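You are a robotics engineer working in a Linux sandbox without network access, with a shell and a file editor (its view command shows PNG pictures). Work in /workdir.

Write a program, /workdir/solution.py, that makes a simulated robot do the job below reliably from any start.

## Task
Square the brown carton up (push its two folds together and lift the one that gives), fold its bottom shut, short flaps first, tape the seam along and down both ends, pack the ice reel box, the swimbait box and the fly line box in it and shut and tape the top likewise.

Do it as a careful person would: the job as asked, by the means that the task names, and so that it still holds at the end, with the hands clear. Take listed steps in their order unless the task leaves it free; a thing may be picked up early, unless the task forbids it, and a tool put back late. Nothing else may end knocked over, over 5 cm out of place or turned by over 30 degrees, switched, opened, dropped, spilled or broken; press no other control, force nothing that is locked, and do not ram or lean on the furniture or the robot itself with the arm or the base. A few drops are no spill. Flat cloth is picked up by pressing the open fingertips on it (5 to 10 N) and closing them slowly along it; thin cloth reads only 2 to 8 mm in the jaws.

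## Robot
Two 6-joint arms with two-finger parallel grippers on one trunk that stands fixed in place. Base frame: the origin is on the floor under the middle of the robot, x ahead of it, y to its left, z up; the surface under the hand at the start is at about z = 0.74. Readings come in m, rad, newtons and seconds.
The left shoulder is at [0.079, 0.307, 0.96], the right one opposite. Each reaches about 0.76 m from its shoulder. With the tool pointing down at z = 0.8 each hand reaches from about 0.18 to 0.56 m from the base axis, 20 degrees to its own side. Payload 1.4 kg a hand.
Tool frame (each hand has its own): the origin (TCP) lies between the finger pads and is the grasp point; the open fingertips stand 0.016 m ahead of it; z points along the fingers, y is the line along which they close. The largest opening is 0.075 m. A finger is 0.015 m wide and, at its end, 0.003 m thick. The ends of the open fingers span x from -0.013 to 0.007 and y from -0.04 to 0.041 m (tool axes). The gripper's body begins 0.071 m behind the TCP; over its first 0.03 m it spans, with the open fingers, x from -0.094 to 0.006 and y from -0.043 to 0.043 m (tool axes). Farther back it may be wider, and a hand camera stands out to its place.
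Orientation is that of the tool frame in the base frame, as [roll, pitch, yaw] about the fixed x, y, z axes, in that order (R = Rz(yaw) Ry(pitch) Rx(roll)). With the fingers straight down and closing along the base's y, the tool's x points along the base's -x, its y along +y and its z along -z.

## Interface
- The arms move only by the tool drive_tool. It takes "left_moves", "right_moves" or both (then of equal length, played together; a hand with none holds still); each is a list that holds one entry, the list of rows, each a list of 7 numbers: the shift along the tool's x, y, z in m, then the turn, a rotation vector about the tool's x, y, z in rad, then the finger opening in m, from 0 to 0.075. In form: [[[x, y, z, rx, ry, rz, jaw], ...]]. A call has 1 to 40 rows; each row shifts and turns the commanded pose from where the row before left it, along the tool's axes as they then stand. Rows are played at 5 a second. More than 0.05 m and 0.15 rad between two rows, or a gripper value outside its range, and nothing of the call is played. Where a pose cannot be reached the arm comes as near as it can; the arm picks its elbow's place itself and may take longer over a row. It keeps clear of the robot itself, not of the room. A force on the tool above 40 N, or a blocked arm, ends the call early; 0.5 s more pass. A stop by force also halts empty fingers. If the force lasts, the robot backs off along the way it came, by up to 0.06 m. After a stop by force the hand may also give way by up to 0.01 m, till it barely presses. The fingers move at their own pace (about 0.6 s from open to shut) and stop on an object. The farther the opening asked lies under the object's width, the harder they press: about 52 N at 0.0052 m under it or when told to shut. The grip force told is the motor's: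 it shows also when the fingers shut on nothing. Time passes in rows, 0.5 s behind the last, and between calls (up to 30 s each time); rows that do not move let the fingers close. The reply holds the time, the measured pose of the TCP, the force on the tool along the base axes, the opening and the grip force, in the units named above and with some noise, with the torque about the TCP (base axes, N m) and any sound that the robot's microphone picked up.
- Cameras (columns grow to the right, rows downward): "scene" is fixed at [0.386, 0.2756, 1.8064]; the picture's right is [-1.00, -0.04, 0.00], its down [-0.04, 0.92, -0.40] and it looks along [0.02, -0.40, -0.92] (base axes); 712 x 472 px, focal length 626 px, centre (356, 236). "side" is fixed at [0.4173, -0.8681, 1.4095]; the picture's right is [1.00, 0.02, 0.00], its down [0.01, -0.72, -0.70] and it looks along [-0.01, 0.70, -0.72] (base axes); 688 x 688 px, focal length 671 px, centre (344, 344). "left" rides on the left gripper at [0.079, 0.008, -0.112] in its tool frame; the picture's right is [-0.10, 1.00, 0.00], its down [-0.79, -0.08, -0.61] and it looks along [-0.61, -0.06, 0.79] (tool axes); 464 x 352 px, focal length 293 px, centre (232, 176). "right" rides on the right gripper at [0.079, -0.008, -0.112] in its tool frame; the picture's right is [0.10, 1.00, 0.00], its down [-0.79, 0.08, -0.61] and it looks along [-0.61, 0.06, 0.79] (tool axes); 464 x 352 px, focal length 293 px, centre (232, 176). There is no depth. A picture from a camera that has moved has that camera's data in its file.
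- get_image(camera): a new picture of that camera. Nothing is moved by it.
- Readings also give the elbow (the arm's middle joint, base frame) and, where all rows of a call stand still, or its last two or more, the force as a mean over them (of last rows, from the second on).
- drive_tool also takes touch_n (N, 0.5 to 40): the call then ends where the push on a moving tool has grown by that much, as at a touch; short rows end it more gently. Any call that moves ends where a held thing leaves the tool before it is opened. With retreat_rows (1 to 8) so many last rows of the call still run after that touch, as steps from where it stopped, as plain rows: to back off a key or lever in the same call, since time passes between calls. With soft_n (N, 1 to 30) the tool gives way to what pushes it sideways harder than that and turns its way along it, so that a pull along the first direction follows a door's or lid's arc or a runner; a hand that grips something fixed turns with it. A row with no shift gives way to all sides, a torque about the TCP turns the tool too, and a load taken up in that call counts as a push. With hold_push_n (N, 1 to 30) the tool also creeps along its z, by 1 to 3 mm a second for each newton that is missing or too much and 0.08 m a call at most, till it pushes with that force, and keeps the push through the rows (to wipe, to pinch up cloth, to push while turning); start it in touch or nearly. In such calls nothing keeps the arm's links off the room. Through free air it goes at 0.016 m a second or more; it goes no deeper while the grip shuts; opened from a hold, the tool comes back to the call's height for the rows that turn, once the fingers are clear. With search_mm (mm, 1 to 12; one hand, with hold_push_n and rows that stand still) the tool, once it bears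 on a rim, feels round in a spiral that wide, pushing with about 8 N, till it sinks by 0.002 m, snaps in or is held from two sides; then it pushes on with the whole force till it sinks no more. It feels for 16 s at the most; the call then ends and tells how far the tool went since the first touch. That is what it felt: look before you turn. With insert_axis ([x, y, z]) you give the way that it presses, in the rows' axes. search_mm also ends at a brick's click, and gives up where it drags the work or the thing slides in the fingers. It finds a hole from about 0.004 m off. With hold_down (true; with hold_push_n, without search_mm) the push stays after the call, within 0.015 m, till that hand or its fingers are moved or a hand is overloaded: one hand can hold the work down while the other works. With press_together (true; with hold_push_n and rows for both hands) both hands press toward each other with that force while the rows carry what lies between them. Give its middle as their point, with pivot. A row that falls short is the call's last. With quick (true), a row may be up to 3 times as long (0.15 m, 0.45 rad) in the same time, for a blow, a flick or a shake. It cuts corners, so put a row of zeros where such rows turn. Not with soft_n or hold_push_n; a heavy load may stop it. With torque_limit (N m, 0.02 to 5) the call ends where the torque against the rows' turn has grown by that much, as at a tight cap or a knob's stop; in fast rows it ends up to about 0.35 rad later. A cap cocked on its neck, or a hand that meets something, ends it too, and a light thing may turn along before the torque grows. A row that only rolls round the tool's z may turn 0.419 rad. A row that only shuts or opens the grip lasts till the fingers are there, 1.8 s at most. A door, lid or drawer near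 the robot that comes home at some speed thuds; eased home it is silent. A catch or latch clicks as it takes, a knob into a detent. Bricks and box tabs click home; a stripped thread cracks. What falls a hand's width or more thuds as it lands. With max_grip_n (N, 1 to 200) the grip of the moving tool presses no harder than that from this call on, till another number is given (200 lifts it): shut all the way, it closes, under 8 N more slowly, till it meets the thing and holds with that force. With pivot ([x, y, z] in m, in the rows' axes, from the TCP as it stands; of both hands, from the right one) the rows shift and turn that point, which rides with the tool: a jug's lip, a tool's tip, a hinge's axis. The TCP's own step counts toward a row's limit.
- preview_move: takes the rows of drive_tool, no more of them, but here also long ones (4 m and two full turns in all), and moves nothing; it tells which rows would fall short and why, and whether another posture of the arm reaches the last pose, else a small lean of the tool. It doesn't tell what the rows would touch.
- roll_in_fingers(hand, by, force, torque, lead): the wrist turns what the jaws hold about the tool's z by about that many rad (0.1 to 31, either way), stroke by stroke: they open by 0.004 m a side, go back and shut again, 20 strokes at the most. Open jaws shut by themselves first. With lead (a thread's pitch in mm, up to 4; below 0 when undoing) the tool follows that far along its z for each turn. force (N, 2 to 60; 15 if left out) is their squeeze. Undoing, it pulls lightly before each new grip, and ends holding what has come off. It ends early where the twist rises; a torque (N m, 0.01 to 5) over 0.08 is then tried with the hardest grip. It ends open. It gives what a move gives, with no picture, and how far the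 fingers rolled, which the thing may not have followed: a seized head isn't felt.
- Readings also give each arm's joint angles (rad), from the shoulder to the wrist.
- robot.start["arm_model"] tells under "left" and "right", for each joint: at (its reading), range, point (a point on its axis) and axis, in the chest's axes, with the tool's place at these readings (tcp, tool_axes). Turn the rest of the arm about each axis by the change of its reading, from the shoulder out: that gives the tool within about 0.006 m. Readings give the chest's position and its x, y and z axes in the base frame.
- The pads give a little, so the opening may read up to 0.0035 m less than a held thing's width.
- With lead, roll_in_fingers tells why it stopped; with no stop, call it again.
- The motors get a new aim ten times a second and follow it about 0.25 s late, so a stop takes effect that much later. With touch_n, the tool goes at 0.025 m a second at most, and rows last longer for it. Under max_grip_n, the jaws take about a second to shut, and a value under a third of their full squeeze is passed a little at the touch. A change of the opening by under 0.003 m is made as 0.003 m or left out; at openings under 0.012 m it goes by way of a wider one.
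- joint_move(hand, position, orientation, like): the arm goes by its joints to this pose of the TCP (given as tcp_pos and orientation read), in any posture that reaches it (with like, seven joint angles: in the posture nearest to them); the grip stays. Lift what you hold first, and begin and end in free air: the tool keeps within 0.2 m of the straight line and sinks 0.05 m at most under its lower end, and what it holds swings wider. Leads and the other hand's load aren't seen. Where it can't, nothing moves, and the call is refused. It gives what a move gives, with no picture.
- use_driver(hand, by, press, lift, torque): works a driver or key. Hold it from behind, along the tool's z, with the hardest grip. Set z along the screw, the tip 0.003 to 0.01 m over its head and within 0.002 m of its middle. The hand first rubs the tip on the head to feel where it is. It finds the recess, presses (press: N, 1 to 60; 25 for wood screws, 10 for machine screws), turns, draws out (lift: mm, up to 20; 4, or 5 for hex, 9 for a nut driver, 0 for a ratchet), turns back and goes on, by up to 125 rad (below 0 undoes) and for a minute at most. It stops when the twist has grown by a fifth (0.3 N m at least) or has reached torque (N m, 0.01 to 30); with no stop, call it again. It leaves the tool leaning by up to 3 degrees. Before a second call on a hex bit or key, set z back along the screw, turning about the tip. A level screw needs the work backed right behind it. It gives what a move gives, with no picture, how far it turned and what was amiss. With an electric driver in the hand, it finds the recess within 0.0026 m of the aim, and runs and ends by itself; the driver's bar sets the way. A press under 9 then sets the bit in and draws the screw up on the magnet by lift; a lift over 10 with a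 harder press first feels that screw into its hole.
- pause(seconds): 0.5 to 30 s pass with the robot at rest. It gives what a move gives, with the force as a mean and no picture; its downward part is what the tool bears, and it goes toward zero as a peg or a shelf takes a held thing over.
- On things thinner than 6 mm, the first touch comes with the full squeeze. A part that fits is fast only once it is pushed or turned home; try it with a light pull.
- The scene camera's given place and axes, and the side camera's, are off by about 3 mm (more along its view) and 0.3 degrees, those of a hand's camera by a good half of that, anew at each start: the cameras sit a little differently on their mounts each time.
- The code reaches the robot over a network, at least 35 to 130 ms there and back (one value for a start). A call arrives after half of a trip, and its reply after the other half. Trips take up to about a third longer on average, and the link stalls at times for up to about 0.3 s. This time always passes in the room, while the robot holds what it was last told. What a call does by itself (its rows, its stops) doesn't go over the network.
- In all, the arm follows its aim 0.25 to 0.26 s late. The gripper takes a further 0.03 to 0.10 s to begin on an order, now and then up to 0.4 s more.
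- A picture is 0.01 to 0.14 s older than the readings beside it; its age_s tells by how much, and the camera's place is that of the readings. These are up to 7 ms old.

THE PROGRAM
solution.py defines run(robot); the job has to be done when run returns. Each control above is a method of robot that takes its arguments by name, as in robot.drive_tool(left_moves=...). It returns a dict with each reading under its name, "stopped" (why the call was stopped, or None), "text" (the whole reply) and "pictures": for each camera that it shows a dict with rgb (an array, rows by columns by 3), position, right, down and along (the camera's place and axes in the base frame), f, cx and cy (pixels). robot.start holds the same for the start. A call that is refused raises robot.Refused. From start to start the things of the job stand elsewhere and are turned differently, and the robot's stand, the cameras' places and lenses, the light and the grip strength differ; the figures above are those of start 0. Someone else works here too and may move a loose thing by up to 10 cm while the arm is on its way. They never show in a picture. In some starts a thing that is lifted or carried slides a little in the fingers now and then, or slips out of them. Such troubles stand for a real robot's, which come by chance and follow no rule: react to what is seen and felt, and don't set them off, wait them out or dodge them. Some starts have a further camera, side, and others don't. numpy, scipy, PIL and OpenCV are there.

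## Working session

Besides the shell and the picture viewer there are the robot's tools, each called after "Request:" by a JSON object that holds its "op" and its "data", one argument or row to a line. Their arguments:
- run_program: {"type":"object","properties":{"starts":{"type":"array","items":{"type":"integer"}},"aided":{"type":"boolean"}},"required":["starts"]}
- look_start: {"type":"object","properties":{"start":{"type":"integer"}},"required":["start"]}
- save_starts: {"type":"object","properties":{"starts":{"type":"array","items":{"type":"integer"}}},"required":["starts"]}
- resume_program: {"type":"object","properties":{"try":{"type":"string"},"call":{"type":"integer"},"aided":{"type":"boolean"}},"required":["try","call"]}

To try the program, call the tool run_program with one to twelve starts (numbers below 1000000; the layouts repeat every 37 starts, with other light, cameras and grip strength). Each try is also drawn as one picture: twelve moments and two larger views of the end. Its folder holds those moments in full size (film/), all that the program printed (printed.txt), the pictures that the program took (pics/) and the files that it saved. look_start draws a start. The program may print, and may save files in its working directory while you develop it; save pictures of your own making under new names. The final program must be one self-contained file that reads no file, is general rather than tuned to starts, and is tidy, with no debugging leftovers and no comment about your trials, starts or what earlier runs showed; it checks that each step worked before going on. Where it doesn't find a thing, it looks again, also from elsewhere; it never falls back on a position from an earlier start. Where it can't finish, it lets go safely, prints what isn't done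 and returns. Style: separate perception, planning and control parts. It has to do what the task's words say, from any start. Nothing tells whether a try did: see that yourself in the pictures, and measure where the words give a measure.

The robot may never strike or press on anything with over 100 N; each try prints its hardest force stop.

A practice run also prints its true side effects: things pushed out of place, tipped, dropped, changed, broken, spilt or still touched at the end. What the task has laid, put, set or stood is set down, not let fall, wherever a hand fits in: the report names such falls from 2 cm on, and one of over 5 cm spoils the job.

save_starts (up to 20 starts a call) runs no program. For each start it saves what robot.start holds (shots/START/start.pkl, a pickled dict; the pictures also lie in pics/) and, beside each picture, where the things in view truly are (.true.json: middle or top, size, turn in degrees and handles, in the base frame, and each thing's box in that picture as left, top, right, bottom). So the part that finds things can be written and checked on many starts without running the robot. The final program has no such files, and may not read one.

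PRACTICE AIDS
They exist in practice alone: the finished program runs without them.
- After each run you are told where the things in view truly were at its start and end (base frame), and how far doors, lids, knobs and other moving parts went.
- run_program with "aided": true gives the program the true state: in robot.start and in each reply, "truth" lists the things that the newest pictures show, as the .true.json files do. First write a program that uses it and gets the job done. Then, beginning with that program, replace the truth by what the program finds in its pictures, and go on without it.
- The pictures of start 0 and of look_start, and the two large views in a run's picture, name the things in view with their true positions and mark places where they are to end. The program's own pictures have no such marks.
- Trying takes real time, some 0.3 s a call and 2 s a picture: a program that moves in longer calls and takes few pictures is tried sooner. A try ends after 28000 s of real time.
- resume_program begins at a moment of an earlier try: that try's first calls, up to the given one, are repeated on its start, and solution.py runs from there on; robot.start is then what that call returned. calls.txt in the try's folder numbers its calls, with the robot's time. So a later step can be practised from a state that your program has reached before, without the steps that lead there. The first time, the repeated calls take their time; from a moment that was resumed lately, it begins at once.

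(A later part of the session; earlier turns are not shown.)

Request:
{"op": "run_program", "data": {
  "starts": [362,363,364,365,366,367,368,369],
  "aided": true
}}

```text
start 362: the program ran to its end; ended at 497 s after 317 calls; force stops 0; side effects: swimbait box was let fall 2 cm into its place; picture: runs/123_start362/film.png
truly, at the start (base frame, m): ice reel box middle [0.404, 0.059, 0.76], turned -111.0 degrees; brown carton inside top [0.479, -0.173, 0.818], turned -87.0 degrees; swimbait box middle [0.574, 0.136, 0.755], turned -4.0 degrees; fly line box middle [0.66, 0.001, 0.757], turned 163.0 degrees; brown carton back bottom flap middle [0.442, -0.325, 0.751], turned to 0.0 degrees (shut 90.0, open 0.0); brown carton front bottom flap middle [0.435, -0.175, 0.742], turned to 0.0 degrees (shut 90.0, open 0.0); brown carton left bottom flap middle [0.437, -0.14, 0.748], turned to 0.0 degrees (shut 90.0, open 0.0); brown carton right bottom flap middle [0.448, -0.36, 0.744], turned to -0.0 degrees (shut 90.0, open 0.0); brown carton back wall middle [0.531, -0.321, 0.751], turned to 178.0 degrees (shut 90.0, open 0.0); brown carton left wall middle [0.522, -0.136, 0.748], turned to 2.0 degrees (shut 90.0, open 0.0); brown carton right wall middle [0.532, -0.356, 0.744], turned to 2.0 degrees (shut 90.0, open 0.0); brown carton back top flap middle [0.619, -0.317, 0.751], turned to 0.0 degrees (shut 90.0, open 0.0); brown carton front top flap middle [0.612, -0.167, 0.742], turned to 0.0 degrees (shut 90.0, open 0.0); brown carton left top flap middle [0.607, -0.132, 0.748], turned to 0.0 degrees (shut 90.0, open 0.0); brown carton right top flap middle [0.617, -0.352, 0.744], turned to -0.0 degrees (shut 90.0, open 0.0); red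 tape gun middle [0.514, -0.596, 0.769], turned 10.0 degrees
truly, at the end (base frame, m): 
truly, parts that move: brown carton back bottom flap turns from 90 (shut) to 0 (open) degrees: 0 at the start, 0 to 0 on the way, 0 at the end; brown carton front bottom flap turns from 90 (shut) to 0 (open) degrees: 0 at the start, 0 to 0 on the way, 0 at the end; brown carton left bottom flap turns from 90 (shut) to 0 (open) degrees: 0 at the start, -5.2 to 1.4 on the way, 1.3 at the end; brown carton right bottom flap turns from 90 (shut) to 0 (open) degrees: -0 at the start, -0 to -0 on the way, -0 at the end; brown carton back wall turns from 90 (shut) to 0 (open) degrees: 178 at the start, 45 to 178 on the way, 90.9 at the end; brown carton left wall turns from 90 (shut) to 0 (open) degrees: 2 at the start, 2 to 135 on the way, 89.1 at the end; brown carton right wall turns from 90 (shut) to 0 (open) degrees: 2 at the start, 2 to 135 on the way, 89.1 at the end; brown carton back top flap turns from 90 (shut) to 0 (open) degrees: 0 at the start, 0 to 0 on the way, 0 at the end
trying again: broken off on purpose
FLAT ice reel box [0. 0. 1.] [0.39, 0.104, 0.771] 150 31
FLAT fly line box [0. 0. 1.] [0.66, 0.001, 0.757] 0 26
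FLAT swimbait box [0. 0. 1.] [0.443, 0.225, 0.755] 0 45
end call 317 t=497 real=482 w89? b 1? -0? 0? 0? t 0? -0? 0? 0? @0.513,-0.138,0.866 y124 t90

start 363: the program ran to its end; ended at 507 s after 357 calls; force stops 0; side effects: none; picture: runs/123_start363/film.png
truly, at the start (base frame, m): brown carton middle [0.417, -0.142, 0.742], turned -68.0 degrees; ice reel box middle [0.37, 0.036, 0.76], turned -176.0 degrees; brown carton inside top [0.376, -0.159, 0.818], turned -68.0 degrees; swimbait box middle [0.33, 0.151, 0.755], turned 127.0 degrees; fly line box middle [0.546, 0.108, 0.757], turned 106.0 degrees; brown carton left bottom flap middle [0.325, -0.141, 0.748], turned to 0.0 degrees (shut 90.0, open 0.0); brown carton front bottom flap middle [0.335, -0.175, 0.742], turned to 0.0 degrees (shut 90.0, open 0.0); brown carton left wall middle [0.404, -0.109, 0.748], turned to 2.0 degrees (shut 90.0, open 0.0); brown carton back bottom flap middle [0.391, -0.314, 0.751], turned to 0.0 degrees (shut 90.0, open 0.0); brown carton left top flap middle [0.483, -0.078, 0.748], turned to 0.0 degrees (shut 90.0, open 0.0); brown carton front top flap middle [0.5, -0.109, 0.742], turned to 0.0 degrees (shut 90.0, open 0.0); brown carton back wall middle [0.474, -0.281, 0.751], turned to 178.0 degrees (shut 90.0, open 0.0); brown carton right bottom flap middle [0.408, -0.345, 0.744], turned to -0.0 degrees (shut 90.0, open 0.0); brown carton right wall middle [0.487, -0.314, 0.744], turned to 2.0 degrees (shut 90.0, open 0.0); brown carton back top flap middle [0.556, -0.247, 0.751], turned to 0.0 degrees (shut 90.0, open 0.0); brown carton right top flap middle [0.566, -0.281, 0.744], turned to -0.0 degrees (shut 90.0, open 0.0)
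truly, at the end (base frame, m): brown carton middle [0.514, -0.142, 0.866], turned 123.0 degrees; ice reel box middle [0.315, 0.13, 0.76], turned 95.0 degrees; swimbait box middle [0.46, 0.193, 0.755], turned 126.0 degrees; fly line box middle [0.409, 0.362, 0.757], turned 45.0 degrees; brown carton back bottom flap middle [0.385, -0.224, 0.955], turned to 0.2 degrees (shut 90.0, open 0.0); brown carton back wall middle [0.385, -0.225, 0.866], turned to 90.0 degrees (shut 90.0, open 0.0); brown carton left bottom flap middle [0.51, -0.277, 0.951], turned to -0.1 degrees (shut 90.0, open 0.0); brown carton right bottom flap middle [0.389, -0.089, 0.951], turned to 0.2 degrees (shut 90.0, open 0.0); brown carton left wall middle [0.51, -0.277, 0.866], turned to 90.0 degrees (shut 90.0, open 0.0); brown carton right wall middle [0.389, -0.089, 0.866], turned to 90.0 degrees (shut 90.0, open 0.0); brown carton back top flap middle [0.385, -0.224, 0.778], turned to 0.0 degrees (shut 90.0, open 0.0); brown carton right top flap middle [0.389, -0.089, 0.782], turned to 0.0 degrees (shut 90.0, open 0.0); brown carton front bottom flap middle [0.514, -0.142, 0.955], turned to 0.6 degrees (shut 90.0, open 0.0); brown carton left top flap middle [0.51, -0.277, 0.782], turned to 0.0 degrees (shut 90.0, open 0.0); red tape gun middle [0.414, -0.546, 0.769], turned 10.0 degrees
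truly, parts that move: brown carton left bottom flap turns from 90 (shut) to 0 (open) degrees: 0 at the start, -5.3 to 0.1 on the way, -0.1 at the end; brown carton front bottom flap turns from 90 (shut) to 0 (open) degrees: 0 at the start, 0 to 0.6 on the way, 0.6 at the end; brown carton left wall turns from 90 (shut) to 0 (open) degrees: 2 at the start, 2 to 135 on the way, 90 at the end; brown carton back bottom flap turns from 90 (shut) to 0 (open) degrees: 0 at the start, 0 to 0.2 on the way, 0.2 at the end; brown carton left top flap turns from 90 (shut) to 0 (open) degrees: 0 at the start, 0 to 0 on the way, 0 at the end; brown carton front top flap turns from 90 (shut) to 0 (open) degrees: 0 at the start, 0 to 0.4 on the way, 0.4 at the end; brown carton back wall turns from 90 (shut) to 0 (open) degrees: 178 at the start, 45 to 178 on the way, 90 at the end; brown carton right bottom flap turns from 90 (shut) to 0 (open) degrees: -0 at the start, -0 to 0.2 on the way, 0.2 at the end
trying again: broken off on purpose
trying again: the brown carton is not where it was
FLAT ice reel box [0. 0. 1.] [0.315, 0.13, 0.76] 180 27
FLAT fly line box [0. 0. 1.] [0.409, 0.362, 0.757] 180 24
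FLAT swimbait box [0. 0. 1.] [0.46, 0.193, 0.755] 180 28
end call 357 t=507 real=510 w90 b -0 0 1 0 t 0 0 0? 0 @0.514,-0.142,0.866 y123 t90

start 364: the program ran to its end; ended at 470 s after 319 calls; force stops 0; side effects: none; picture: runs/123_start364/film.png
truly, at the start (base frame, m): brown carton middle [0.325, -0.199, 0.742], turned -74.0 degrees; ice reel box middle [0.233, 0.033, 0.76], turned -143.0 degrees; brown carton inside top [0.282, -0.211, 0.818], turned -74.0 degrees; swimbait box middle [0.34, 0.032, 0.755], turned -101.0 degrees; fly line box middle [0.454, 0.037, 0.757], turned -77.0 degrees; brown carton back bottom flap middle [0.282, -0.368, 0.751], turned to 0.0 degrees (shut 90.0, open 0.0); brown carton front bottom flap middle [0.239, -0.224, 0.742], turned to 0.0 degrees (shut 90.0, open 0.0); brown carton back wall middle [0.367, -0.342, 0.751], turned to 178.0 degrees (shut 90.0, open 0.0); brown carton left bottom flap middle [0.233, -0.189, 0.748], turned to 0.0 degrees (shut 90.0, open 0.0); brown carton left wall middle [0.315, -0.165, 0.748], turned to 2.0 degrees (shut 90.0, open 0.0); brown carton back top flap middle [0.452, -0.317, 0.751], turned to 0.0 degrees (shut 90.0, open 0.0); brown carton front top flap middle [0.41, -0.174, 0.742], turned to 0.0 degrees (shut 90.0, open 0.0); brown carton left top flap middle [0.396, -0.141, 0.748], turned to 0.0 degrees (shut 90.0, open 0.0); red tape gun middle [0.364, -0.596, 0.769], turned 10.0 degrees; carton leaflet middle [0.656, -0.162, 0.873], turned -98.0 degrees
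truly, at the end (base frame, m): 
truly, parts that move: brown carton back bottom flap turns from 90 (shut) to 0 (open) degrees: 0 at the start, 0 to 0 on the way, 0 at the end; brown carton front bottom flap turns from 90 (shut) to 0 (open) degrees: 0 at the start, 0 to 0.2 on the way, 0.2 at the end; brown carton back wall turns from 90 (shut) to 0 (open) degrees: 178 at the start, 45 to 178 on the way, 90 at the end; brown carton left bottom flap turns from 90 (shut) to 0 (open) degrees: 0 at the start, -5.3 to 1.3 on the way, 1.3 at the end; brown carton left wall turns from 90 (shut) to 0 (open) degrees: 2 at the start, 2 to 135 on the way, 90 at the end; brown carton back top flap turns from 90 (shut) to 0 (open) degrees: 0 at the start, -0.8 to 0 on the way, -0.7 at the end; brown carton front top flap turns from 90 (shut) to 0 (open) degrees: 0 at the start, 0 to 0.5 on the way, 0.5 at the end; brown carton left top flap turns from 90 (shut) to 0 (open) degrees: 0 at the start, 0 to 0 on the way, 0 at the end
trying again: the fly line box is not where it was
trying again: broken off on purpose
FLAT ice reel box [0. 0. 1.] [0.293, 0.157, 0.772] 149 25
FLAT fly line box [0. 0. 1.] [0.441, 0.227, 0.757] 0 22
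FLAT swimbait box [0. 0. 1.] [0.492, 0.326, 0.755] 0 30
end call 319 t=470 real=463 w90? b 1? -0? 0? 0? t 0? -0? 0? -1? @0.459,-0.149,0.866 y118 t90

start 365: the program ran to its end; ended at 488 s after 308 calls; force stops 0; side effects: none; picture: runs/123_start365/film.png
truly, at the start (base frame, m): brown carton middle [0.299, -0.189, 0.742], turned -76.0 degrees; ice reel box middle [0.257, 0.108, 0.76], turned -31.0 degrees; brown carton inside top [0.255, -0.2, 0.818], turned -76.0 degrees; swimbait box middle [0.437, 0.033, 0.755], turned -17.0 degrees; fly line box middle [0.391, 0.136, 0.757], turned -99.0 degrees; brown carton back wall middle [0.336, -0.334, 0.751], turned to 178.0 degrees (shut 90.0, open 0.0); brown carton left wall middle [0.29, -0.155, 0.748], turned to 2.0 degrees (shut 90.0, open 0.0); brown carton front bottom flap middle [0.213, -0.211, 0.742], turned to 0.0 degrees (shut 90.0, open 0.0); brown carton front top flap middle [0.385, -0.167, 0.742], turned to 0.0 degrees (shut 90.0, open 0.0); brown carton left bottom flap middle [0.208, -0.176, 0.748], turned to 0.0 degrees (shut 90.0, open 0.0); brown carton back bottom flap middle [0.25, -0.356, 0.751], turned to 0.0 degrees (shut 90.0, open 0.0); brown carton left top flap middle [0.372, -0.134, 0.748], turned to 0.0 degrees (shut 90.0, open 0.0); brown carton back top flap middle [0.422, -0.312, 0.751], turned to 0.0 degrees (shut 90.0, open 0.0); brown carton right wall middle [0.345, -0.368, 0.744], turned to 2.0 degrees (shut 90.0, open 0.0); brown carton right bottom flap middle [0.262, -0.389, 0.744], turned to -0.0 degrees (shut 90.0, open 0.0); brown carton right top flap middle [0.427, -0.347, 0.744], turned to -0.0 degrees (shut 90.0, open 0.0)
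truly, at the end (base frame, m): 
truly, parts that move: brown carton back wall turns from 90 (shut) to 0 (open) degrees: 178 at the start, 45 to 178 on the way, 90.5 at the end; brown carton left wall turns from 90 (shut) to 0 (open) degrees: 2 at the start, 2 to 135 on the way, 89.5 at the end; brown carton front bottom flap turns from 90 (shut) to 0 (open) degrees: 0 at the start, 0 to 0 on the way, 0 at the end; brown carton front top flap turns from 90 (shut) to 0 (open) degrees: 0 at the start, 0 to 0.1 on the way, 0.1 at the end; brown carton left bottom flap turns from 90 (shut) to 0 (open) degrees: 0 at the start, -5.2 to 1.2 on the way, 1.2 at the end; brown carton back bottom flap turns from 90 (shut) to 0 (open) degrees: 0 at the start, 0 to 0 on the way, 0 at the end; brown carton left top flap turns from 90 (shut) to 0 (open) degrees: 0 at the start, 0 to 0 on the way, 0 at the end; brown carton back top flap turns from 90 (shut) to 0 (open) degrees: 0 at the start, 0 to 0 on the way, 0 at the end
trying again: broken off on purpose
FLAT ice reel box [0. 0. 1.] [0.324, 0.113, 0.76] 180 31
FLAT fly line box [0. 0. 1.] [0.439, 0.226, 0.768] 151 30
FLAT swimbait box [0. 0. 1.] [0.321, 0.323, 0.755] 0 29
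end call 308 t=488 real=476 w90? b 1? 0? 0? 0? t 0? 0? 0? 0? @0.511,-0.136,0.866 y125 t90

start 366: the program ran to its end; ended at 688 s after 469 calls; force stops 0; side effects: none; picture: runs/123_start366/film.png
truly, at the start (base frame, m): brown carton middle [0.41, -0.089, 0.742], turned -74.0 degrees; ice reel box middle [0.363, 0.174, 0.76], turned 144.0 degrees; brown carton inside top [0.368, -0.101, 0.818], turned -74.0 degrees; swimbait box middle [0.467, 0.174, 0.755], turned -87.0 degrees; fly line box middle [0.579, 0.172, 0.757], turned -174.0 degrees; brown carton left bottom flap middle [0.319, -0.078, 0.748], turned to 0.0 degrees (shut 90.0, open 0.0); brown carton front bottom flap middle [0.325, -0.113, 0.742], turned to 0.0 degrees (shut 90.0, open 0.0); brown carton back bottom flap middle [0.366, -0.257, 0.751], turned to 0.0 degrees (shut 90.0, open 0.0); brown carton left wall middle [0.401, -0.055, 0.748], turned to 2.0 degrees (shut 90.0, open 0.0); brown carton back wall middle [0.452, -0.233, 0.751], turned to 178.0 degrees (shut 90.0, open 0.0); brown carton right bottom flap middle [0.38, -0.29, 0.744], turned to -0.0 degrees (shut 90.0, open 0.0); brown carton right wall middle [0.461, -0.267, 0.744], turned to 2.0 degrees (shut 90.0, open 0.0); brown carton left top flap middle [0.482, -0.032, 0.748], turned to 0.0 degrees (shut 90.0, open 0.0); brown carton front top flap middle [0.496, -0.064, 0.742], turned to 0.0 degrees (shut 90.0, open 0.0); brown carton back top flap middle [0.537, -0.208, 0.751], turned to 0.0 degrees (shut 90.0, open 0.0); brown carton right top flap middle [0.543, -0.243, 0.744], turned to -0.0 degrees (shut 90.0, open 0.0)
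truly, at the end (base frame, m): 
truly, parts that move: brown carton left bottom flap turns from 90 (shut) to 0 (open) degrees: 0 at the start, -5.2 to 0.6 on the way, -0.3 at the end; brown carton front bottom flap turns from 90 (shut) to 0 (open) degrees: 0 at the start, 0 to 0.4 on the way, 0.4 at the end; brown carton back bottom flap turns from 90 (shut) to 0 (open) degrees: 0 at the start, 0 to 0 on the way, 0 at the end; brown carton left wall turns from 90 (shut) to 0 (open) degrees: 2 at the start, 2 to 135 on the way, 89.2 at the end; brown carton back wall turns from 90 (shut) to 0 (open) degrees: 178 at the start, 45 to 178 on the way, 90.8 at the end; brown carton right bottom flap turns from 90 (shut) to 0 (open) degrees: -0 at the start, -0 to -0 on the way, 0 at the end; brown carton right wall turns from 90 (shut) to 0 (open) degrees: 2 at the start, 2 to 135 on the way, 89.2 at the end; brown carton left top flap turns from 90 (shut) to 0 (open) degrees: 0 at the start, 0 to 0 on the way, 0 at the end
trying again: the ice reel box has slipped out of the fingers
trying again: the swimbait box has slipped out of the fingers
trying again: broken off on purpose
trying again: the brown carton is not where it was
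trying again: stopped in row 35 (left hand): the arm was blocked (hand on something outside); the commanded pose is now the measured one
trying again: left hand out of reach, approached as far as the arm can: row 4 (row 4: the arm would meet the other arm; short by 0.003 m and 0.0 rad)
FLAT ice reel box [0. 0. 1.] [0.366, 0.223, 0.76] 180 25
FLAT fly line box [0. 0. 1.] [0.445, 0.098, 0.769] 148 28
FLAT swimbait box [0. 0. 1.] [0.441, 0.373, 0.755] 0 25
end call 469 t=688 real=643 w89? b -0? 0? 0? 0? t 0? 0? 0? 0? @0.527,-0.139,0.866 y119 t90

start 367: the program ran to its end; ended at 507 s after 346 calls; force stops 0; side effects: none; picture: runs/123_start367/film.png
truly, at the start (base frame, m): brown carton middle [0.462, -0.18, 0.742], turned -80.0 degrees; ice reel box middle [0.438, 0.042, 0.76], turned -73.0 degrees; brown carton inside top [0.418, -0.188, 0.818], turned -80.0 degrees; swimbait box middle [0.539, 0.193, 0.755], turned 119.0 degrees; fly line box middle [0.695, 0.133, 0.757], turned 84.0 degrees; brown carton front bottom flap middle [0.375, -0.196, 0.742], turned to 0.0 degrees (shut 90.0, open 0.0); brown carton left bottom flap middle [0.372, -0.161, 0.748], turned to 0.0 degrees (shut 90.0, open 0.0); brown carton left wall middle [0.456, -0.145, 0.748], turned to 2.0 degrees (shut 90.0, open 0.0); brown carton back bottom flap middle [0.402, -0.343, 0.751], turned to 0.0 degrees (shut 90.0, open 0.0); brown carton back wall middle [0.489, -0.327, 0.751], turned to 178.0 degrees (shut 90.0, open 0.0); brown carton right bottom flap middle [0.412, -0.377, 0.744], turned to -0.0 degrees (shut 90.0, open 0.0); brown carton right wall middle [0.495, -0.362, 0.744], turned to 2.0 degrees (shut 90.0, open 0.0); brown carton left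 top flap middle [0.539, -0.13, 0.748], turned to 0.0 degrees (shut 90.0, open 0.0); brown carton front top flap middle [0.549, -0.164, 0.742], turned to 0.0 degrees (shut 90.0, open 0.0); brown carton back top flap middle [0.576, -0.311, 0.751], turned to 0.0 degrees (shut 90.0, open 0.0); carton leaflet middle [0.753, -0.197, 0.873], turned -77.0 degrees
truly, at the end (base frame, m): 
truly, parts that move: brown carton front bottom flap turns from 90 (shut) to 0 (open) degrees: 0 at the start, 0 to 0 on the way, 0 at the end; brown carton left bottom flap turns from 90 (shut) to 0 (open) degrees: 0 at the start, -5.2 to 0.6 on the way, 0.3 at the end; brown carton left wall turns from 90 (shut) to 0 (open) degrees: 2 at the start, 2 to 135 on the way, 90.1 at the end; brown carton back bottom flap turns from 90 (shut) to 0 (open) degrees: 0 at the start, 0 to 0 on the way, 0 at the end; brown carton back wall turns from 90 (shut) to 0 (open) degrees: 178 at the start, 45 to 178 on the way, 89.9 at the end; brown carton right bottom flap turns from 90 (shut) to 0 (open) degrees: -0 at the start, -0 to -0 on the way, -0 at the end; brown carton right wall turns from 90 (shut) to 0 (open) degrees: 2 at the start, 2 to 135 on the way, 90.1 at the end; brown carton left top flap turns from 90 (shut) to 0 (open) degrees: 0 at the start, 0 to 0 on the way, 0 at the end
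trying again: the left hand has met something on its way down
trying again: broken off on purpose
trying again: the brown carton is not where it was
FLAT ice reel box [0. 0. 1.] [0.463, 0.353, 0.772] 149 23
FLAT fly line box [0. 0. 1.] [0.695, 0.133, 0.757] 0 0
FLAT swimbait box [0. 0. 1.] [0.445, 0.222, 0.755] 0 30
end call 346 t=507 real=491 w90? b 0? -0? 0? 0? t 0? -0? 0? 0? @0.513,-0.133,0.866 y123 t90

start 368: the program ran to its end; ended at 514 s after 362 calls; force stops 0; side effects: none; picture: runs/123_start368/film.png
truly, at the start (base frame, m): brown carton middle [0.528, -0.221, 0.742], turned -106.0 degrees; ice reel box middle [0.439, -0.015, 0.76], turned -160.0 degrees; brown carton inside top [0.485, -0.208, 0.818], turned -106.0 degrees; swimbait box middle [0.505, 0.137, 0.755], turned -147.0 degrees; fly line box middle [0.573, 0.009, 0.757], turned 54.0 degrees; brown carton back bottom flap middle [0.401, -0.34, 0.751], turned to 0.0 degrees (shut 90.0, open 0.0); brown carton front bottom flap middle [0.443, -0.196, 0.742], turned to 0.0 degrees (shut 90.0, open 0.0); brown carton right bottom flap middle [0.395, -0.375, 0.744], turned to -0.0 degrees (shut 90.0, open 0.0); brown carton left bottom flap middle [0.456, -0.163, 0.748], turned to 0.0 degrees (shut 90.0, open 0.0); brown carton back wall middle [0.486, -0.365, 0.751], turned to 178.0 degrees (shut 90.0, open 0.0); brown carton left wall middle [0.538, -0.187, 0.748], turned to 2.0 degrees (shut 90.0, open 0.0); brown carton back top flap middle [0.571, -0.39, 0.751], turned to 0.0 degrees (shut 90.0, open 0.0); brown carton front top flap middle [0.613, -0.246, 0.742], turned to 0.0 degrees (shut 90.0, open 0.0); brown carton left top flap middle [0.62, -0.211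, 0.748], turned to 0.0 degrees (shut 90.0, open 0.0); red tape gun middle [0.464, -0.596, 0.769], turned 10.0 degrees
truly, at the end (base frame, m): brown carton middle [0.516, -0.132, 0.866], turned 122.0 degrees; ice reel box middle [0.347, 0.106, 0.76], turned -94.0 degrees; brown carton inside top [0.451, -0.173, 0.911], turned 122.0 degrees; swimbait box middle [0.437, 0.228, 0.755], turned -91.0 degrees; fly line box middle [0.379, 0.338, 0.757], turned -152.0 degrees; brown carton back bottom flap middle [0.386, -0.214, 0.955], turned to 0.0 degrees (shut 90.0, open 0.0); brown carton left bottom flap middle [0.51, -0.268, 0.951], turned to 0.8 degrees (shut 90.0, open 0.0); brown carton back wall middle [0.386, -0.214, 0.866], turned to 89.7 degrees (shut 90.0, open 0.0); brown carton left wall middle [0.51, -0.268, 0.866], turned to 90.3 degrees (shut 90.0, open 0.0); brown carton front bottom flap middle [0.516, -0.132, 0.955], turned to 0.1 degrees (shut 90.0, open 0.0); brown carton right bottom flap middle [0.392, -0.078, 0.951], turned to 0.0 degrees (shut 90.0, open 0.0); brown carton right wall middle [0.392, -0.078, 0.866], turned to 90.3 degrees (shut 90.0, open 0.0); brown carton back top flap middle [0.386, -0.214, 0.778], turned to 0.0 degrees (shut 90.0, open 0.0); brown carton left top flap middle [0.51, -0.268, 0.782], turned to 0.0 degrees (shut 90.0, open 0.0); brown carton right top flap middle [0.392, -0.078, 0.782], turned to -0.0 degrees (shut 90.0, open 0.0); brown carton front top flap middle [0.516, -0.133, 0.778], turned to 0.3 degrees (shut 90.0, open 0.0)
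truly, parts that move: brown carton back bottom flap turns from 90 (shut) to 0 (open) degrees: 0 at the start, 0 to 0 on the way, 0 at the end; brown carton front bottom flap turns from 90 (shut) to 0 (open) degrees: 0 at the start, 0 to 0.1 on the way, 0.1 at the end; brown carton right bottom flap turns from 90 (shut) to 0 (open) degrees: -0 at the start, -0 to -0 on the way, 0 at the end; brown carton left bottom flap turns from 90 (shut) to 0 (open) degrees: 0 at the start, -5.2 to 0.8 on the way, 0.8 at the end; brown carton back wall turns from 90 (shut) to 0 (open) degrees: 178 at the start, 45 to 178 on the way, 89.7 at the end; brown carton left wall turns from 90 (shut) to 0 (open) degrees: 2 at the start, 2 to 135 on the way, 90.3 at the end; brown carton back top flap turns from 90 (shut) to 0 (open) degrees: 0 at the start, 0 to 0 on the way, 0 at the end; brown carton front top flap turns from 90 (shut) to 0 (open) degrees: 0 at the start, 0 to 0.3 on the way, 0.3 at the end
trying again: broken off on purpose
FLAT ice reel box [0. 0. 1.] [0.347, 0.106, 0.76] 180 31
FLAT fly line box [0. 0. 1.] [0.379, 0.338, 0.757] 180 23
FLAT swimbait box [0. 0. 1.] [0.437, 0.228, 0.755] 0 0
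end call 362 t=514 real=494 w90 b 1 0 0 0 t 0 -0 0 0 @0.516,-0.132,0.866 y122 t90

start 369: the program ran to its end; ended at 564 s after 361 calls; force stops 0; side effects: none; picture: runs/123_start369/film.png
truly, at the start (base frame, m): brown carton middle [0.43, -0.064, 0.742], turned -75.0 degrees; ice reel box middle [0.418, 0.186, 0.76], turned -138.0 degrees; brown carton inside top [0.387, -0.076, 0.818], turned -75.0 degrees; swimbait box middle [0.613, 0.108, 0.755], turned 31.0 degrees; fly line box middle [0.633, 0.247, 0.757], turned 118.0 degrees; brown carton front bottom flap middle [0.344, -0.087, 0.742], turned to 0.0 degrees (shut 90.0, open 0.0); brown carton left bottom flap middle [0.339, -0.052, 0.748], turned to 0.0 degrees (shut 90.0, open 0.0); brown carton left wall middle [0.421, -0.03, 0.748], turned to 2.0 degrees (shut 90.0, open 0.0); brown carton back bottom flap middle [0.382, -0.232, 0.751], turned to 0.0 degrees (shut 90.0, open 0.0); brown carton right bottom flap middle [0.395, -0.265, 0.744], turned to -0.0 degrees (shut 90.0, open 0.0); brown carton back wall middle [0.468, -0.209, 0.751], turned to 178.0 degrees (shut 90.0, open 0.0); brown carton left top flap middle [0.504, -0.009, 0.748], turned to 0.0 degrees (shut 90.0, open 0.0); brown carton right wall middle [0.477, -0.244, 0.744], turned to 2.0 degrees (shut 90.0, open 0.0); brown carton front top flap middle [0.516, -0.042, 0.742], turned to 0.0 degrees (shut 90.0, open 0.0); brown carton back top flap middle [0.554, -0.187, 0.751], turned to 0.0 degrees (shut 90.0, open 0.0); brown carton right top flap middle [0.559, -0.222, 0.744], turned to -0.0 degrees (shut 90.0, open 0.0)
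truly, at the end (base frame, m): 
truly, parts that move: brown carton front bottom flap turns from 90 (shut) to 0 (open) degrees: 0 at the start, 0 to 0.2 on the way, 0.2 at the end; brown carton left bottom flap turns from 90 (shut) to 0 (open) degrees: 0 at the start, -5.3 to 0.6 on the way, 0.6 at the end; brown carton left wall turns from 90 (shut) to 0 (open) degrees: 2 at the start, 2 to 135 on the way, 89.7 at the end; brown carton back bottom flap turns from 90 (shut) to 0 (open) degrees: 0 at the start, 0 to 0 on the way, 0 at the end; brown carton right bottom flap turns from 90 (shut) to 0 (open) degrees: -0 at the start, -0 to 0.1 on the way, 0.1 at the end; brown carton back wall turns from 90 (shut) to 0 (open) degrees: 178 at the start, 45 to 178 on the way, 90.3 at the end; brown carton left top flap turns from 90 (shut) to 0 (open) degrees: 0 at the start, 0 to 0 on the way, 0 at the end; brown carton right wall turns from 90 (shut) to 0 (open) degrees: 2 at the start, 2 to 135 on the way, 89.7 at the end
trying again: broken off on purpose
FLAT ice reel box [0. 0. 1.] [0.409, 0.123, 0.771] 149 49
FLAT fly line box [0. 0. 1.] [0.633, 0.247, 0.757] 0 0
FLAT swimbait box [0. 0. 1.] [0.44, 0.348, 0.755] 0 31
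end call 361 t=564 real=525 w90? b 1? 0? 0? 0? t 0? -0? 0? 0? @0.507,-0.138,0.866 y124 t90
```

```bash
cd /workdir; for s in 362 363 366 369; do echo == $s; grep -E "bear_down|BORNE|square:|slide:|PRINT|bear:" runs/123_start$s/log.txt | grep -v travel | sed -E 's/ b [0-9? -]* t [0-9? -]*@/ @/' | cut -c1-250 | awk '/broken/{p=1} p' | head -16; done; grep -h -E "STOOD|PRINT FLAT" runs/123_*/log.txt | cut -c1-120
```

```text
== 362
PRINT trying again: broken off on purpose
[116 187s] slide:3041 | l[0.414 0.015 0.862] e[ 1.  1. -0.] 0.3d F[-0.  0. -1.] g0 | r[ 0.359 -0.274  0.861] e[-1.  1. -1.] 0.2d F[-0.  0. -0.] g0 w4 @0.404,-0.087,0.742 y-102 t0
[127 196s] square:3055 | l[0.426 0.053 0.751] e[0. 1. 4.] 0.4d F[1. 3. 5.] g0 f0:table-4 | r[ 0.347 -0.328  0.767] e[-1.  0.  1.] 0.5d F[0. 0. 0.] g75 f1:table-2 w4 @0.404,-0.087,0.742 y-102 t0
[129 206s] square:3058 | l[0.422 0.04  0.749] e[-1. -6. 12.] 3.4d F[-2.  2.  9.] g0 f2:lw-1 f0:table-6 | r[ 0.379 -0.161  0.915] e[-4. -3. -1.] 1.3d F[-2. -2.  1.] g75 f0:bw+1 f0:rw-5 w89 @0.405,-0.080,0.743 y-101 t0
[130 207s] bear_down:3070 | r[ 0.382 -0.151  0.903] e[-1.  5.  5.] 1.9d F[ 2. -2.  8.] g75 f1:bw-2 f1:rw-3 w92 @0.405,-0.080,0.743 y-101 t0
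[131 208s] bear_down:3076 | r[ 0.382 -0.15   0.902] e[-1.  6.  8.] 2.2d F[ 2. -2. 15.] g75 f1:bw-3 f1:rw-4 w93 @0.405,-0.080,0.743 y-101 t0
[131 208s] BORNE 8.0 {'left': np.float64(-0.0024321010377463814), 'right': np.float64(-0.00396661560685462)}
[132 211s] square:3060 | l[0.448 0.161 0.879] e[-0.  1. -2.] 0.6d F[-1. -0. -1.] g0 w93 @0.405,-0.080,0.742 y-101 t0
[133 215s] square:3061 | r[ 0.4   -0.054  0.86 ] e[-5. -4.  8.] 0.9d F[-0. -6. 12.] g75 f0:bw-3 f0:rw-5 w135 @0.406,-0.077,0.742 y-101 t0
[135 229s] square:3063 | r[ 0.371 -0.204  0.94 ] e[-2.  2. -2.] 0.6d F[-0.  0. -1.] g75 w78 @0.406,-0.076,0.742 y-101 t0
PRINT FLAT ice reel box [0. 0. 1.] [0.39, 0.104, 0.771] 150 31
PRINT FLAT fly line box [0. 0. 1.] [0.66, 0.001, 0.757] 0 26
PRINT FLAT swimbait box [0. 0. 1.] [0.443, 0.225, 0.755] 0 45
PRINT end call 317 t=497 real=482 w89? @0.513,-0.138,0.866 y124 t90
== 363
PRINT trying again: broken off on purpose
[143 212s] slide:3041 | l[0.421 0.007 0.856] e[ 2.  1. -2.] 0.7d F[ 0. -1.  0.] g0 | r[ 0.386 -0.286  0.86 ] e[-1. -1. -1.] 0.3d F[ 0.  0. -1.] g0 w3 @0.419,-0.080,0.742 y-98 t0
PRINT trying again: the brown carton is not where it was
[175 243s] square:3055 | l[0.434 0.061 0.751] e[0. 1. 4.] 0.9d F[-0.  1.  2.] g0 f0:table-5 | r[ 0.383 -0.324  0.766] e[-0.  1.  1.] 1.0d F[ 2. -1.  7.] g75 f1:table-2 w3 @0.419,-0.080,0.742 y-98 t0
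[177 253s] square:3058 | l[0.432 0.047 0.749] e[ 1. -6. 13.] 3.7d F[ 1.  2. 11.] g0 f4:lw-1 f0:table-6 | r[ 0.402 -0.155  0.913] e[-4. -2. -2.] 1.8d F[-2. -1.  2.] g75 f0:bw+0 f0:rw-5 w84 @0.420,-0.072,0.752 y-97 t4
[178 254s] bear_down:3070 | r[ 0.405 -0.145  0.903] e[-1.  7.  5.] 2.2d F[ 1. -1.  9.] g75 f1:bw-3 f0:rw-4 w93 @0.419,-0.073,0.742 y-97 t0
[179 255s] bear_down:3076 | r[ 0.405 -0.142  0.902] e[-1.  9.  8.] 2.8d F[ 2. -1. 16.] g75 f1:bw-3 f0:rw-3 w94 @0.419,-0.073,0.742 y-97 t0
[179 255s] BORNE 7.7 {'left': np.float64(-0.0025654239170357362), 'right': np.float64(-0.004265356099428011)}
[180 258s] square:3060 | l[0.449 0.169 0.878] e[ 0.  1. -3.] 1.2d F[-0. -1.  0.] g0 w94 @0.419,-0.073,0.742 y-97 t0
[181 262s] square:3061 | r[ 0.415 -0.045  0.859] e[-6. -2.  8.] 1.0d F[-0. -7. 15.] g75 f0:bw-3 f1:rw-5 w135 @0.419,-0.067,0.742 y-97 t0
[183 276s] square:3063 | r[ 0.397 -0.197  0.938] e[-2.  4. -4.] 0.5d F[-0.  1. -1.] g75 w78 @0.419,-0.067,0.742 y-97 t0
PRINT FLAT ice reel box [0. 0. 1.] [0.315, 0.13, 0.76] 180 27
PRINT FLAT fly line box [0. 0. 1.] [0.409, 0.362, 0.757] 180 24
PRINT FLAT swimbait box [0. 0. 1.] [0.46, 0.193, 0.755] 180 28
PRINT end call 357 t=507 real=510 w90 @0.514,-0.142,0.866 y123 t90
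== 366
PRINT trying again: broken off on purpose
[168 234s] slide:3041 | l[0.424 0.011 0.857] e[ 6. -2. -4.] 0.8d F[ 0.  0. -2.] g0 | r[ 0.344 -0.276  0.862] e[-1.  1. -0.] 0.8d F[ 1. -1. -1.] g0 w4 @0.409,-0.078,0.742 y-106 t0
PRINT trying again: the brown carton is not where it was
PRINT trying again: stopped in row 35 (left hand): the arm was blocked (hand on something outside); the commanded pose is now the measured one
PRINT trying again: left hand out of reach, approached as far as the arm can: row 4 (row 4: the arm would meet the other arm; short by 0.003 m and 0.0 rad)
[266 389s] slide:3041 | l[ 0.407 -0.012  0.787] e[-4. -4. -4.] 0.4d F[ 1. -0. -1.] g0 | r[ 0.343 -0.301  0.795] e[-1. -2. -1.] 0.6d F[ 0.  0. -0.] g0 w2? @0.391,-0.091,0.742 y-104 t0
[278 407s] slide:3041 | l[ 0.412 -0.006  0.79 ] e[ 1. -1. -1.] 0.4d F[-0.  1. -1.] g0 | r[ 0.335 -0.302  0.796] e[-3. -3.  1.] 0.4d F[-1. -0. -1.] g0 w2 @0.403,-0.086,0.742 y-106 t0
[289 415s] square:3055 | l[0.434 0.05  0.748] e[ 1. -1.  1.] 0.7d F[-0.  0.  2.] g0 f1:table-7 | r[ 0.327 -0.325  0.765] e[-1. -3.  4.] 0.7d F[ 0. -2. 11.] g75 f1:table-3 w2 @0.403,-0.086,0.742 y-106 t0
[291 425s] square:3058 | l[0.429 0.037 0.746] e[-1. -7. 12.] 2.9d F[ 2.  2. 10.] g0 f4:lw+0 f0:table-9 | r[ 0.37  -0.162  0.919] e[-5. -7.  0.] 1.3d F[-0. -1.  1.] g75 f0:bw-2 f1:rw-3 w87 @0.403,-0.082,0.744 y-106 t1
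[292 427s] bear_down:3070 | r[ 0.372 -0.16   0.908] e[-4. -6.  9.] 1.0d F[ 0. -3. 15.] g75 f1:bw-2 f0:rw-3 w86 @0.403,-0.082,0.743 y-106 t0
[292 427s] BORNE 9.4 {'left': np.float64(-0.005219010118306389), 'right': 0}
[293 430s] square:3060 | l[0.464 0.154 0.877] e[ 1. -2. -1.] 0.4d F[-1. -0. -1.] g0 w85 @0.403,-0.081,0.742 y-106 t0
[294 434s] square:3061 | r[ 0.4   -0.049  0.867] e[-5.  0. 12.] 1.2d F[ 0. -2. 13.] g75 f0:bw-2 f1:rw-2 w135 @0.402,-0.082,0.742 y-106 t0
[296 448s] square:3063 | r[ 0.36  -0.206  0.947] e[-1. -3.  1.] 0.6d F[-0.  0. -1.] g75 w74 @0.401,-0.086,0.742 y-106 t0
PRINT FLAT ice reel box [0. 0. 1.] [0.366, 0.223, 0.76] 180 25
PRINT FLAT fly line box [0. 0. 1.] [0.445, 0.098, 0.769] 148 28
== 369
PRINT trying again: broken off on purpose
[138 225s] slide:3041 | l[0.416 0.008 0.858] e[ 3. -1. -2.] 0.4d F[ 0.  0. -1.] g0 | r[ 0.36  -0.282  0.859] e[-1. -2. -0.] 1.1d F[1. 1. 1.] g0 w4 @0.410,-0.078,0.742 y-101 t0
[149 233s] square:3055 | l[0.435 0.061 0.749] e[4. 1. 2.] 0.4d F[-2.  0.  3.] g0 f0:table-6 | r[ 0.356 -0.32   0.767] e[-2. -0.  1.] 0.9d F[-0. -0.  1.] g75 f1:table-1 w4 @0.410,-0.078,0.742 y-101 t0
[151 243s] square:3058 | l[0.429 0.049 0.748] e[ 0. -6. 12.] 3.5d F[ 0.  2. 10.] g0 f4:lw-0 f0:table-7 | r[ 0.387 -0.152  0.914] e[-4. -3. -2.] 1.5d F[-2. -2.  1.] g75 f0:rw-5 w86 @0.412,-0.072,0.749 y-101 t3
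[152 244s] bear_down:3070 | r[ 0.39  -0.141  0.902] e[-1.  7.  3.] 2.0d F[-1. -1.  7.] g75 f1:bw-3 f0:rw-3 w93 @0.412,-0.072,0.742 y-101 t0
[153 245s] bear_down:3076 | r[ 0.39  -0.14   0.901] e[-1.  8.  8.] 2.2d F[ 1. -0. 15.] g75 f1:bw-4 f0:rw-3 w94 @0.412,-0.072,0.742 y-101 t0
[153 245s] BORNE 7.6 {'left': np.float64(-0.0039448493895779535), 'right': np.float64(-0.005519784358792737)}
[154 248s] square:3060 | l[0.454 0.169 0.878] e[ 2.  1. -1.] 0.6d F[ 1. -0. -1.] g0 w94 @0.412,-0.072,0.742 y-101 t0
[155 252s] square:3061 | r[ 0.406 -0.045  0.859] e[-6. -4.  8.] 0.9d F[-1. -7. 13.] g75 f0:bw-4 f0:rw-5 w135 @0.413,-0.068,0.742 y-101 t0
[157 266s] square:3063 | r[ 0.38  -0.194  0.939] e[-1.  4. -1.] 0.2d F[-0. -0.  0.] g75 w78 @0.413,-0.067,0.742 y-101 t0
PRINT FLAT ice reel box [0. 0. 1.] [0.409, 0.123, 0.771] 149 49
PRINT FLAT fly line box [0. 0. 1.] [0.633, 0.247, 0.757] 0 0
PRINT FLAT swimbait box [0. 0. 1.] [0.44, 0.348, 0.755] 0 31
PRINT end call 361 t=564 real=525 w90? @0.507,-0.138,0.866 y124 t90
[198 320s] STOOD ice reel box [ 0. -1.  0.] [0.394, 0.129, 0.768] 90
PRINT FLAT ice reel box [0. 0. 1.] [0.39, 0.104, 0.771] 150 31
[253 402s] STOOD fly line box [ 0. -1.  0.] [0.66, 0.001, 0.757] 0
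PRINT FLAT fly line box [0. 0. 1.] [0.66, 0.001, 0.757] 0 26
[289 450s] STOOD swimbait box [-1.  0.  0.] [0.443, 0.225, 0.755] 0
PRINT FLAT swimbait box [0. 0. 1.] [0.443, 0.225, 0.755] 0 45
[232 338s] STOOD ice reel box [-1.  0.  0.] [0.317, 0.353, 0.782] 90
PRINT FLAT ice reel box [0. 0. 1.] [0.315, 0.13, 0.76] 180 27
[285 409s] STOOD fly line box [ 0. -1.  0.] [0.318, 0.351, 0.766] 90
PRINT FLAT fly line box [0. 0. 1.] [0.409, 0.362, 0.757] 180 24
[337 478s] STOOD swimbait box [ 0. -1.  0.] [0.419, 0.128, 0.762] 90
PRINT FLAT swimbait box [0. 0. 1.] [0.46, 0.193, 0.755] 180 28
[212 323s] STOOD ice reel box [0. 1. 0.] [0.29, 0.152, 0.768] 90
PRINT FLAT ice reel box [0. 0. 1.] [0.293, 0.157, 0.772] 149 25
[265 394s] STOOD fly line box [-0. -1.  0.] [0.441, 0.227, 0.757] 0
PRINT FLAT fly line box [0. 0. 1.] [0.441, 0.227, 0.757] 0 22
[300 439s] STOOD swimbait box [1. 0. 0.] [0.492, 0.326, 0.755] 0
PRINT FLAT swimbait box [0. 0. 1.] [0.492, 0.326, 0.755] 0 30
[202 326s] STOOD ice reel box [ 0. -1.  0.] [0.345, 0.104, 0.768] 90
PRINT FLAT ice reel box [0. 0. 1.] [0.324, 0.113, 0.76] 180 31
[254 405s] STOOD fly line box [-0. -1.  0.] [0.442, 0.249, 0.766] 90
PRINT FLAT fly line box [0. 0. 1.] [0.439, 0.226, 0.768] 151 30
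[289 458s] STOOD swimbait box [-1.  0.  0.] [0.321, 0.323, 0.755] 0
PRINT FLAT swimbait box [0. 0. 1.] [0.321, 0.323, 0.755] 0 29
[344 517s] STOOD ice reel box [1. 0. 0.] [0.368, 0.248, 0.782] 90
PRINT FLAT ice reel box [0. 0. 1.] [0.366, 0.223, 0.76] 180 25
[396 587s] STOOD fly line box [-0. -1.  0.] [0.395, 0.099, 0.766] 90
PRINT FLAT fly line box [0. 0. 1.] [0.445, 0.098, 0.769] 148 28
[449 661s] STOOD swimbait box [ 0. -1.  0.] [0.441, 0.373, 0.755] 0
PRINT FLAT swimbait box [0. 0. 1.] [0.441, 0.373, 0.755] 0 25
[275 407s] STOOD ice reel box [ 0. -1.  0.] [0.39, 0.347, 0.768] 90
PRINT FLAT ice reel box [0. 0. 1.] [0.463, 0.353, 0.772] 149 23
[293 430s] STOOD fly line box [0. 0. 1.] [0.695, 0.133, 0.757] 0
PRINT FLAT fly line box [0. 0. 1.] [0.695, 0.133, 0.757] 0 0
[327 476s] STOOD swimbait box [-0. -1.  0.] [0.445, 0.222, 0.755] 0
PRINT FLAT swimbait box [0. 0. 1.] [0.445, 0.222, 0.755] 0 30
[252 372s] STOOD ice reel box [-0. -1.  0.] [0.316, 0.1, 0.768] 90
PRINT FLAT ice reel box [0. 0. 1.] [0.347, 0.106, 0.76] 180 31
[307 448s] STOOD fly line box [-0.  1.  0.] [0.313, 0.253, 0.766] 90
PRINT FLAT fly line box [0. 0. 1.] [0.379, 0.338, 0.757] 180 23
[361 513s] STOOD swimbait box [0. 0. 1.] [0.437, 0.228, 0.755] 0
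PRINT FLAT swimbait box [0. 0. 1.] [0.437, 0.228, 0.755] 0 0
[221 358s] STOOD ice reel box [-0.  1.  0.] [0.424, 0.159, 0.768] 90
PRINT FLAT ice reel box [0. 0. 1.] [0.409, 0.123, 0.771] 149 49
[307 484s] STOOD fly line box [0. 0. 1.] [0.633, 0.247, 0.757] 0
PRINT FLAT fly line box [0. 0. 1.] [0.633, 0.247, 0.757] 0 0
[341 532s] STOOD swimbait box [-0.  1.  0.] [0.44, 0.348, 0.755] 0
PRINT FLAT swimbait box [0. 0. 1.] [0.44, 0.348, 0.755] 0 31
```

```bash
cd /workdir; awk '/STOOD ice/{p=1} p' runs/123_start362/log.txt | sed -E 's/ w[0-9?]* b [0-9? -]* t [0-9? -]*@.*//' | cut -c1-200 | head -32; echo; awk '/broken off/{p=1} p' runs/123_start366/log.txt | grep -v "travel\|   fit" | sed -E 's/ b [0-9? -]* t [0-9? -]*@/ @/' | cut -c1-230 | head -36
```

```text
[198 320s] STOOD ice reel box [ 0. -1.  0.] [0.394, 0.129, 0.768] 90
[199 328s] approach:2937>travel | l[0.392 0.127 0.845] e[3. 1. 1.] 0.7d F[-1.  0.  0.] g75 
[202 328s]    fit ice reel box 73 75 0.97
[202 328s] LOC ice reel box (0.393,0.130,0.768,-141) ['sc', 'si', 'le'] err[-1.3  0.5  0. ] -0.3d tilt90 
[202 328s]    find fly line box 23 28 0.82 3
[203 330s] take:2956 | l[0.392 0.129 0.791] e[2. 2. 2.] 0.6d F[-1.  0.  0.] g75
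[204 334s] fingers left 39.9mm 11.6N
[205 335s] take:2962 | l[0.392 0.129 0.812] e[ 2.  2. -2.] 0.4d F[ 1. -0. -2.] g40 held[ 2. -0.  1.]
[206 340s] set_down:2979>travel | l[0.372 0.102 0.837] e[-1.  1. -4.] 1.3d F[ 2. -1. -2.] g40 held[3. 2. 3.] 
[209 340s]    find fly line box 24 35 0.69 3
[209 340s]    find swimbait box 0 0 0.00 3
[210 344s] lower:2499 | l[0.374 0.102 0.786] e[1. 1. 1.] 0.4d F[-2.  0.  2.] g40 held[3. 2. 3.]
[211 346s]    MOVED ice reel box [0.394, 0.105, 0.773] -81.0 -> [0.39, 0.104, 0.771] -81.0 150
[211 346s] fingers left 53.9mm 0.2N
[212 348s] set_down:2986 | l[0.333 0.095 0.819] e[ 2.  0. -0.] 0.4d F[ 0. -0. -0.] g54
[213 350s] look_at:2743>travel | l[0.463 0.144 0.973] e[ 3.  2. -2.] 0.3d F[ 0.  0. -2.] g54 
[214 351s] look_at:2743>travel | l[0.461 0.141 0.975] e[ 0. -1.  1.] 0.3d F[ 1. -0. -0.] g54 
[217 351s]    find ice reel box 29 30 0.97 3
[217 351s] FOUND ice reel box (0.375,0.104,0.760,98) err[-14.7  -0.2 -11. ] -0.8d tilt150 (stale)
PRINT FLAT ice reel box [0. 0. 1.] [0.39, 0.104, 0.771] 150 31
[218 356s] approach:2937>travel | l[0.641 0.005 0.816] e[-5. -3.  1.] 1.0d F[-2.  1.  1.] g75 
[219 357s] approach:2937>travel | l[0.647 0.009 0.815] e[2. 1. 0.] 0.2d F[-2.  3.  0.] g75 
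[222 357s]    fit fly line box 54 61 0.89
[222 357s] LOC fly line box (0.658,0.003,0.757,163) ['sc', 'si', 'le'] err[-1.7  1.9  0.5] +0.3d tilt0 (stale)
[222 357s]    find ice reel box 4 7 0.57 3
[222 357s]    find swimbait box 1 8 0.12 3
[223 359s] take:2956 | l[0.647 0.007 0.761] e[3. 0. 1.] 0.5d F[ 1. -1. -0.] g75
[224 363s] fingers left 51.0mm 13.9N
[225 364s] take:2962 | l[0.646 0.007 0.781] e[ 1.  0. -4.] 0.2d F[ 3. -2. -2.] g51
[226 370s] set_down:2979>travel | l[0.54  0.303 0.847] e[ 0.  1. -7.] 0.6d F[ 1.  0. -1.] g51 
[229 370s]    find ice reel box 7 13 0.54 3
[230 373s] lower:2499 | l[0.539 0.304 0.794] e[-1.  1. -4.] 0.5d F[-3. -0.  2.] g51 H0:table-5

PRINT trying again: broken off on purpose
[141 201s] withdraw:2594 | l[0.441 0.059 0.748] e[ 1. -1.  3.] 0.8d F[ 4. -0.  3.] g0 f4:lw+0 f0:table-7 | r[ 0.345 -0.294  0.869] e[ 1. -0. -0.] 0.1d F[ 1. -0.  1.] g75 w30 @0.416,-0.058,0.742 y-106 t0
[142 203s] withdraw:2604 | l[0.447 0.084 0.832] e[-2. -1. -1.] 0.4d F[-0. -0. -1.] g0 w30 @0.415,-0.059,0.742 y-106 t0
[147 209s] LOC brown carton (0.395,-0.121,0.780,-105) ['sc', 'si'] err[-2.8  1.5 -0.2] +0.3d lean-60.7 up[-0.  0.  0.  0.]  w30 @0.415,-0.059,0.742 y-106 t0
[154 214s] LOC brown carton (0.394,-0.122,0.780,-105) ['ri', 'sc', 'si'] err[-3.3  0.  -0.3] +0.4d lean-61.0 up[-1.  0.  0.  0.]  w30 @0.415,-0.059,0.742 y-106 t0
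[156 216s] LOC tape gun (0.463,-0.495,0.769,10) ['sc', 'si', 'le'] err[-0.9  0.9  0. ] +0.2d tilt0 
[156 216s]    find ice reel box 87 105 0.83 3
[156 216s] FOUND ice reel box (0.365,0.264,0.760,48) err[-0.8  1.7  0. ] +0.0d tilt0 
[160 217s]    find ice reel box 87 104 0.84 3
[160 217s] FOUND ice reel box (0.365,0.264,0.760,48) err[-0.8  1.7  0. ] +0.0d tilt0 
[160 217s] LOC fly line box (0.578,0.173,0.757,5) ['sc', 'si', 'le'] err[-0.8  1.2  0.5] -0.6d tilt0 
[160 217s] LOC swimbait box (0.440,0.374,0.755,152) ['sc', 'si', 'le'] err[-1.1  1.1  0. ] -0.3d tilt0 
[167 225s] LOC brown carton (0.394,-0.120,0.780,-105) ['sc', 'si', 'le', 'ri'] err[-3.5  2.4 -0.3] +0.3d lean-60.7 up[-0.  0.  0.  0.]  w30 @0.415,-0.059,0.742 y-106 t0
[168 234s] slide:3041 | l[0.424 0.011 0.857] e[ 6. -2. -4.] 0.8d F[ 0.  0. -2.] g0 | r[ 0.344 -0.276  0.862] e[-1.  1. -0.] 0.8d F[ 1. -1. -1.] g0 w4 @0.409,-0.078,0.742 y-106 t0
[172 234s]    find brown carton 171 342 0.50 4
[172 234s] LOC brown carton (0.324,-0.176,0.761,162) ['sc', 'si', 'le', 'ri'] err[ -15.3 -120.3   -0.2] +88.6d lean-76.4 up[ 0. -0. -0.  0.]  w4 @0.409,-0.078,0.742 y-106 t0
[182 247s]    find brown carton 337 351 0.96 4
[182 247s] LOC brown carton (0.385,-0.149,0.748,74) ['sc', 'si', 'le', 'ri'] err[-3.6  0.8 12.5] +0.3d lean-86.5 up[-0.  0.  0. -0.]  w4 @0.409,-0.078,0.742 y-106 t0
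PRINT trying again: the brown carton is not where it was
[183 249s] withdraw:2594 | l[0.262 0.443 0.961] e[-2.  1.  1.] 0.3d F[ 0.  1. -1.] g0 | r[ 0.217 -0.136  0.827] e[-0.  2.  1.] 0.2d F[ 2.  1. -0.] g0 w4 @0.409,-0.078,0.742 y-106 t0
[186 251s]    find brown carton 112 301 0.37 2
[186 251s]    find brown carton 66 343 0.19 2
[186 251s]    find brown carton 84 260 0.32 2
[186 251s]    find brown carton 134 311 0.43 2
[186 251s] LOC brown carton (0.384,-0.153,0.746,71) ['sc', 'si'] err[-0.6 -4.1  8.6] -2.8d lean-88.0 up[0. 0. 0. 0.]  w4 @0.409,-0.078,0.742 y-106 t0
[188 251s]    find brown carton 139 315 0.44 2
[192 258s]    find brown carton 205 439 0.47 3
[192 258s]    find brown carton 208 441 0.47 3
[192 258s] LOC brown carton (0.395,-0.144,0.746,74) ['ri', 'sc', 'si'] err[6.4 5.7 8.5] +0.5d lean-88.0 up[0. 0. 0. 0.]  w4 @0.409,-0.078,0.742 y-106 t0
[194 261s] LOC tape gun (0.463,-0.495,0.769,10) ['sc', 'si', 'le'] err[-0.9  0.9  0. ] +0.2d tilt0 
[194 261s]    find ice reel box 87 103 0.84 3
[194 261s] FOUND ice reel box (0.365,0.264,0.760,48) err[-0.8  2.   0. ] +0.0d tilt0 
[198 263s]    find ice reel box 87 104 0.84 3
[198 263s] FOUND ice reel box (0.365,0.264,0.760,48) err[-0.7  2.   0. ] -0.1d tilt0 
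[198 263s] LOC fly line box (0.578,0.173,0.757,5) ['sc', 'si', 'le'] err[-0.7  1.4  0.5] -0.7d tilt0 
[198 263s]    find swimbait box 33 49 0.67 3
```

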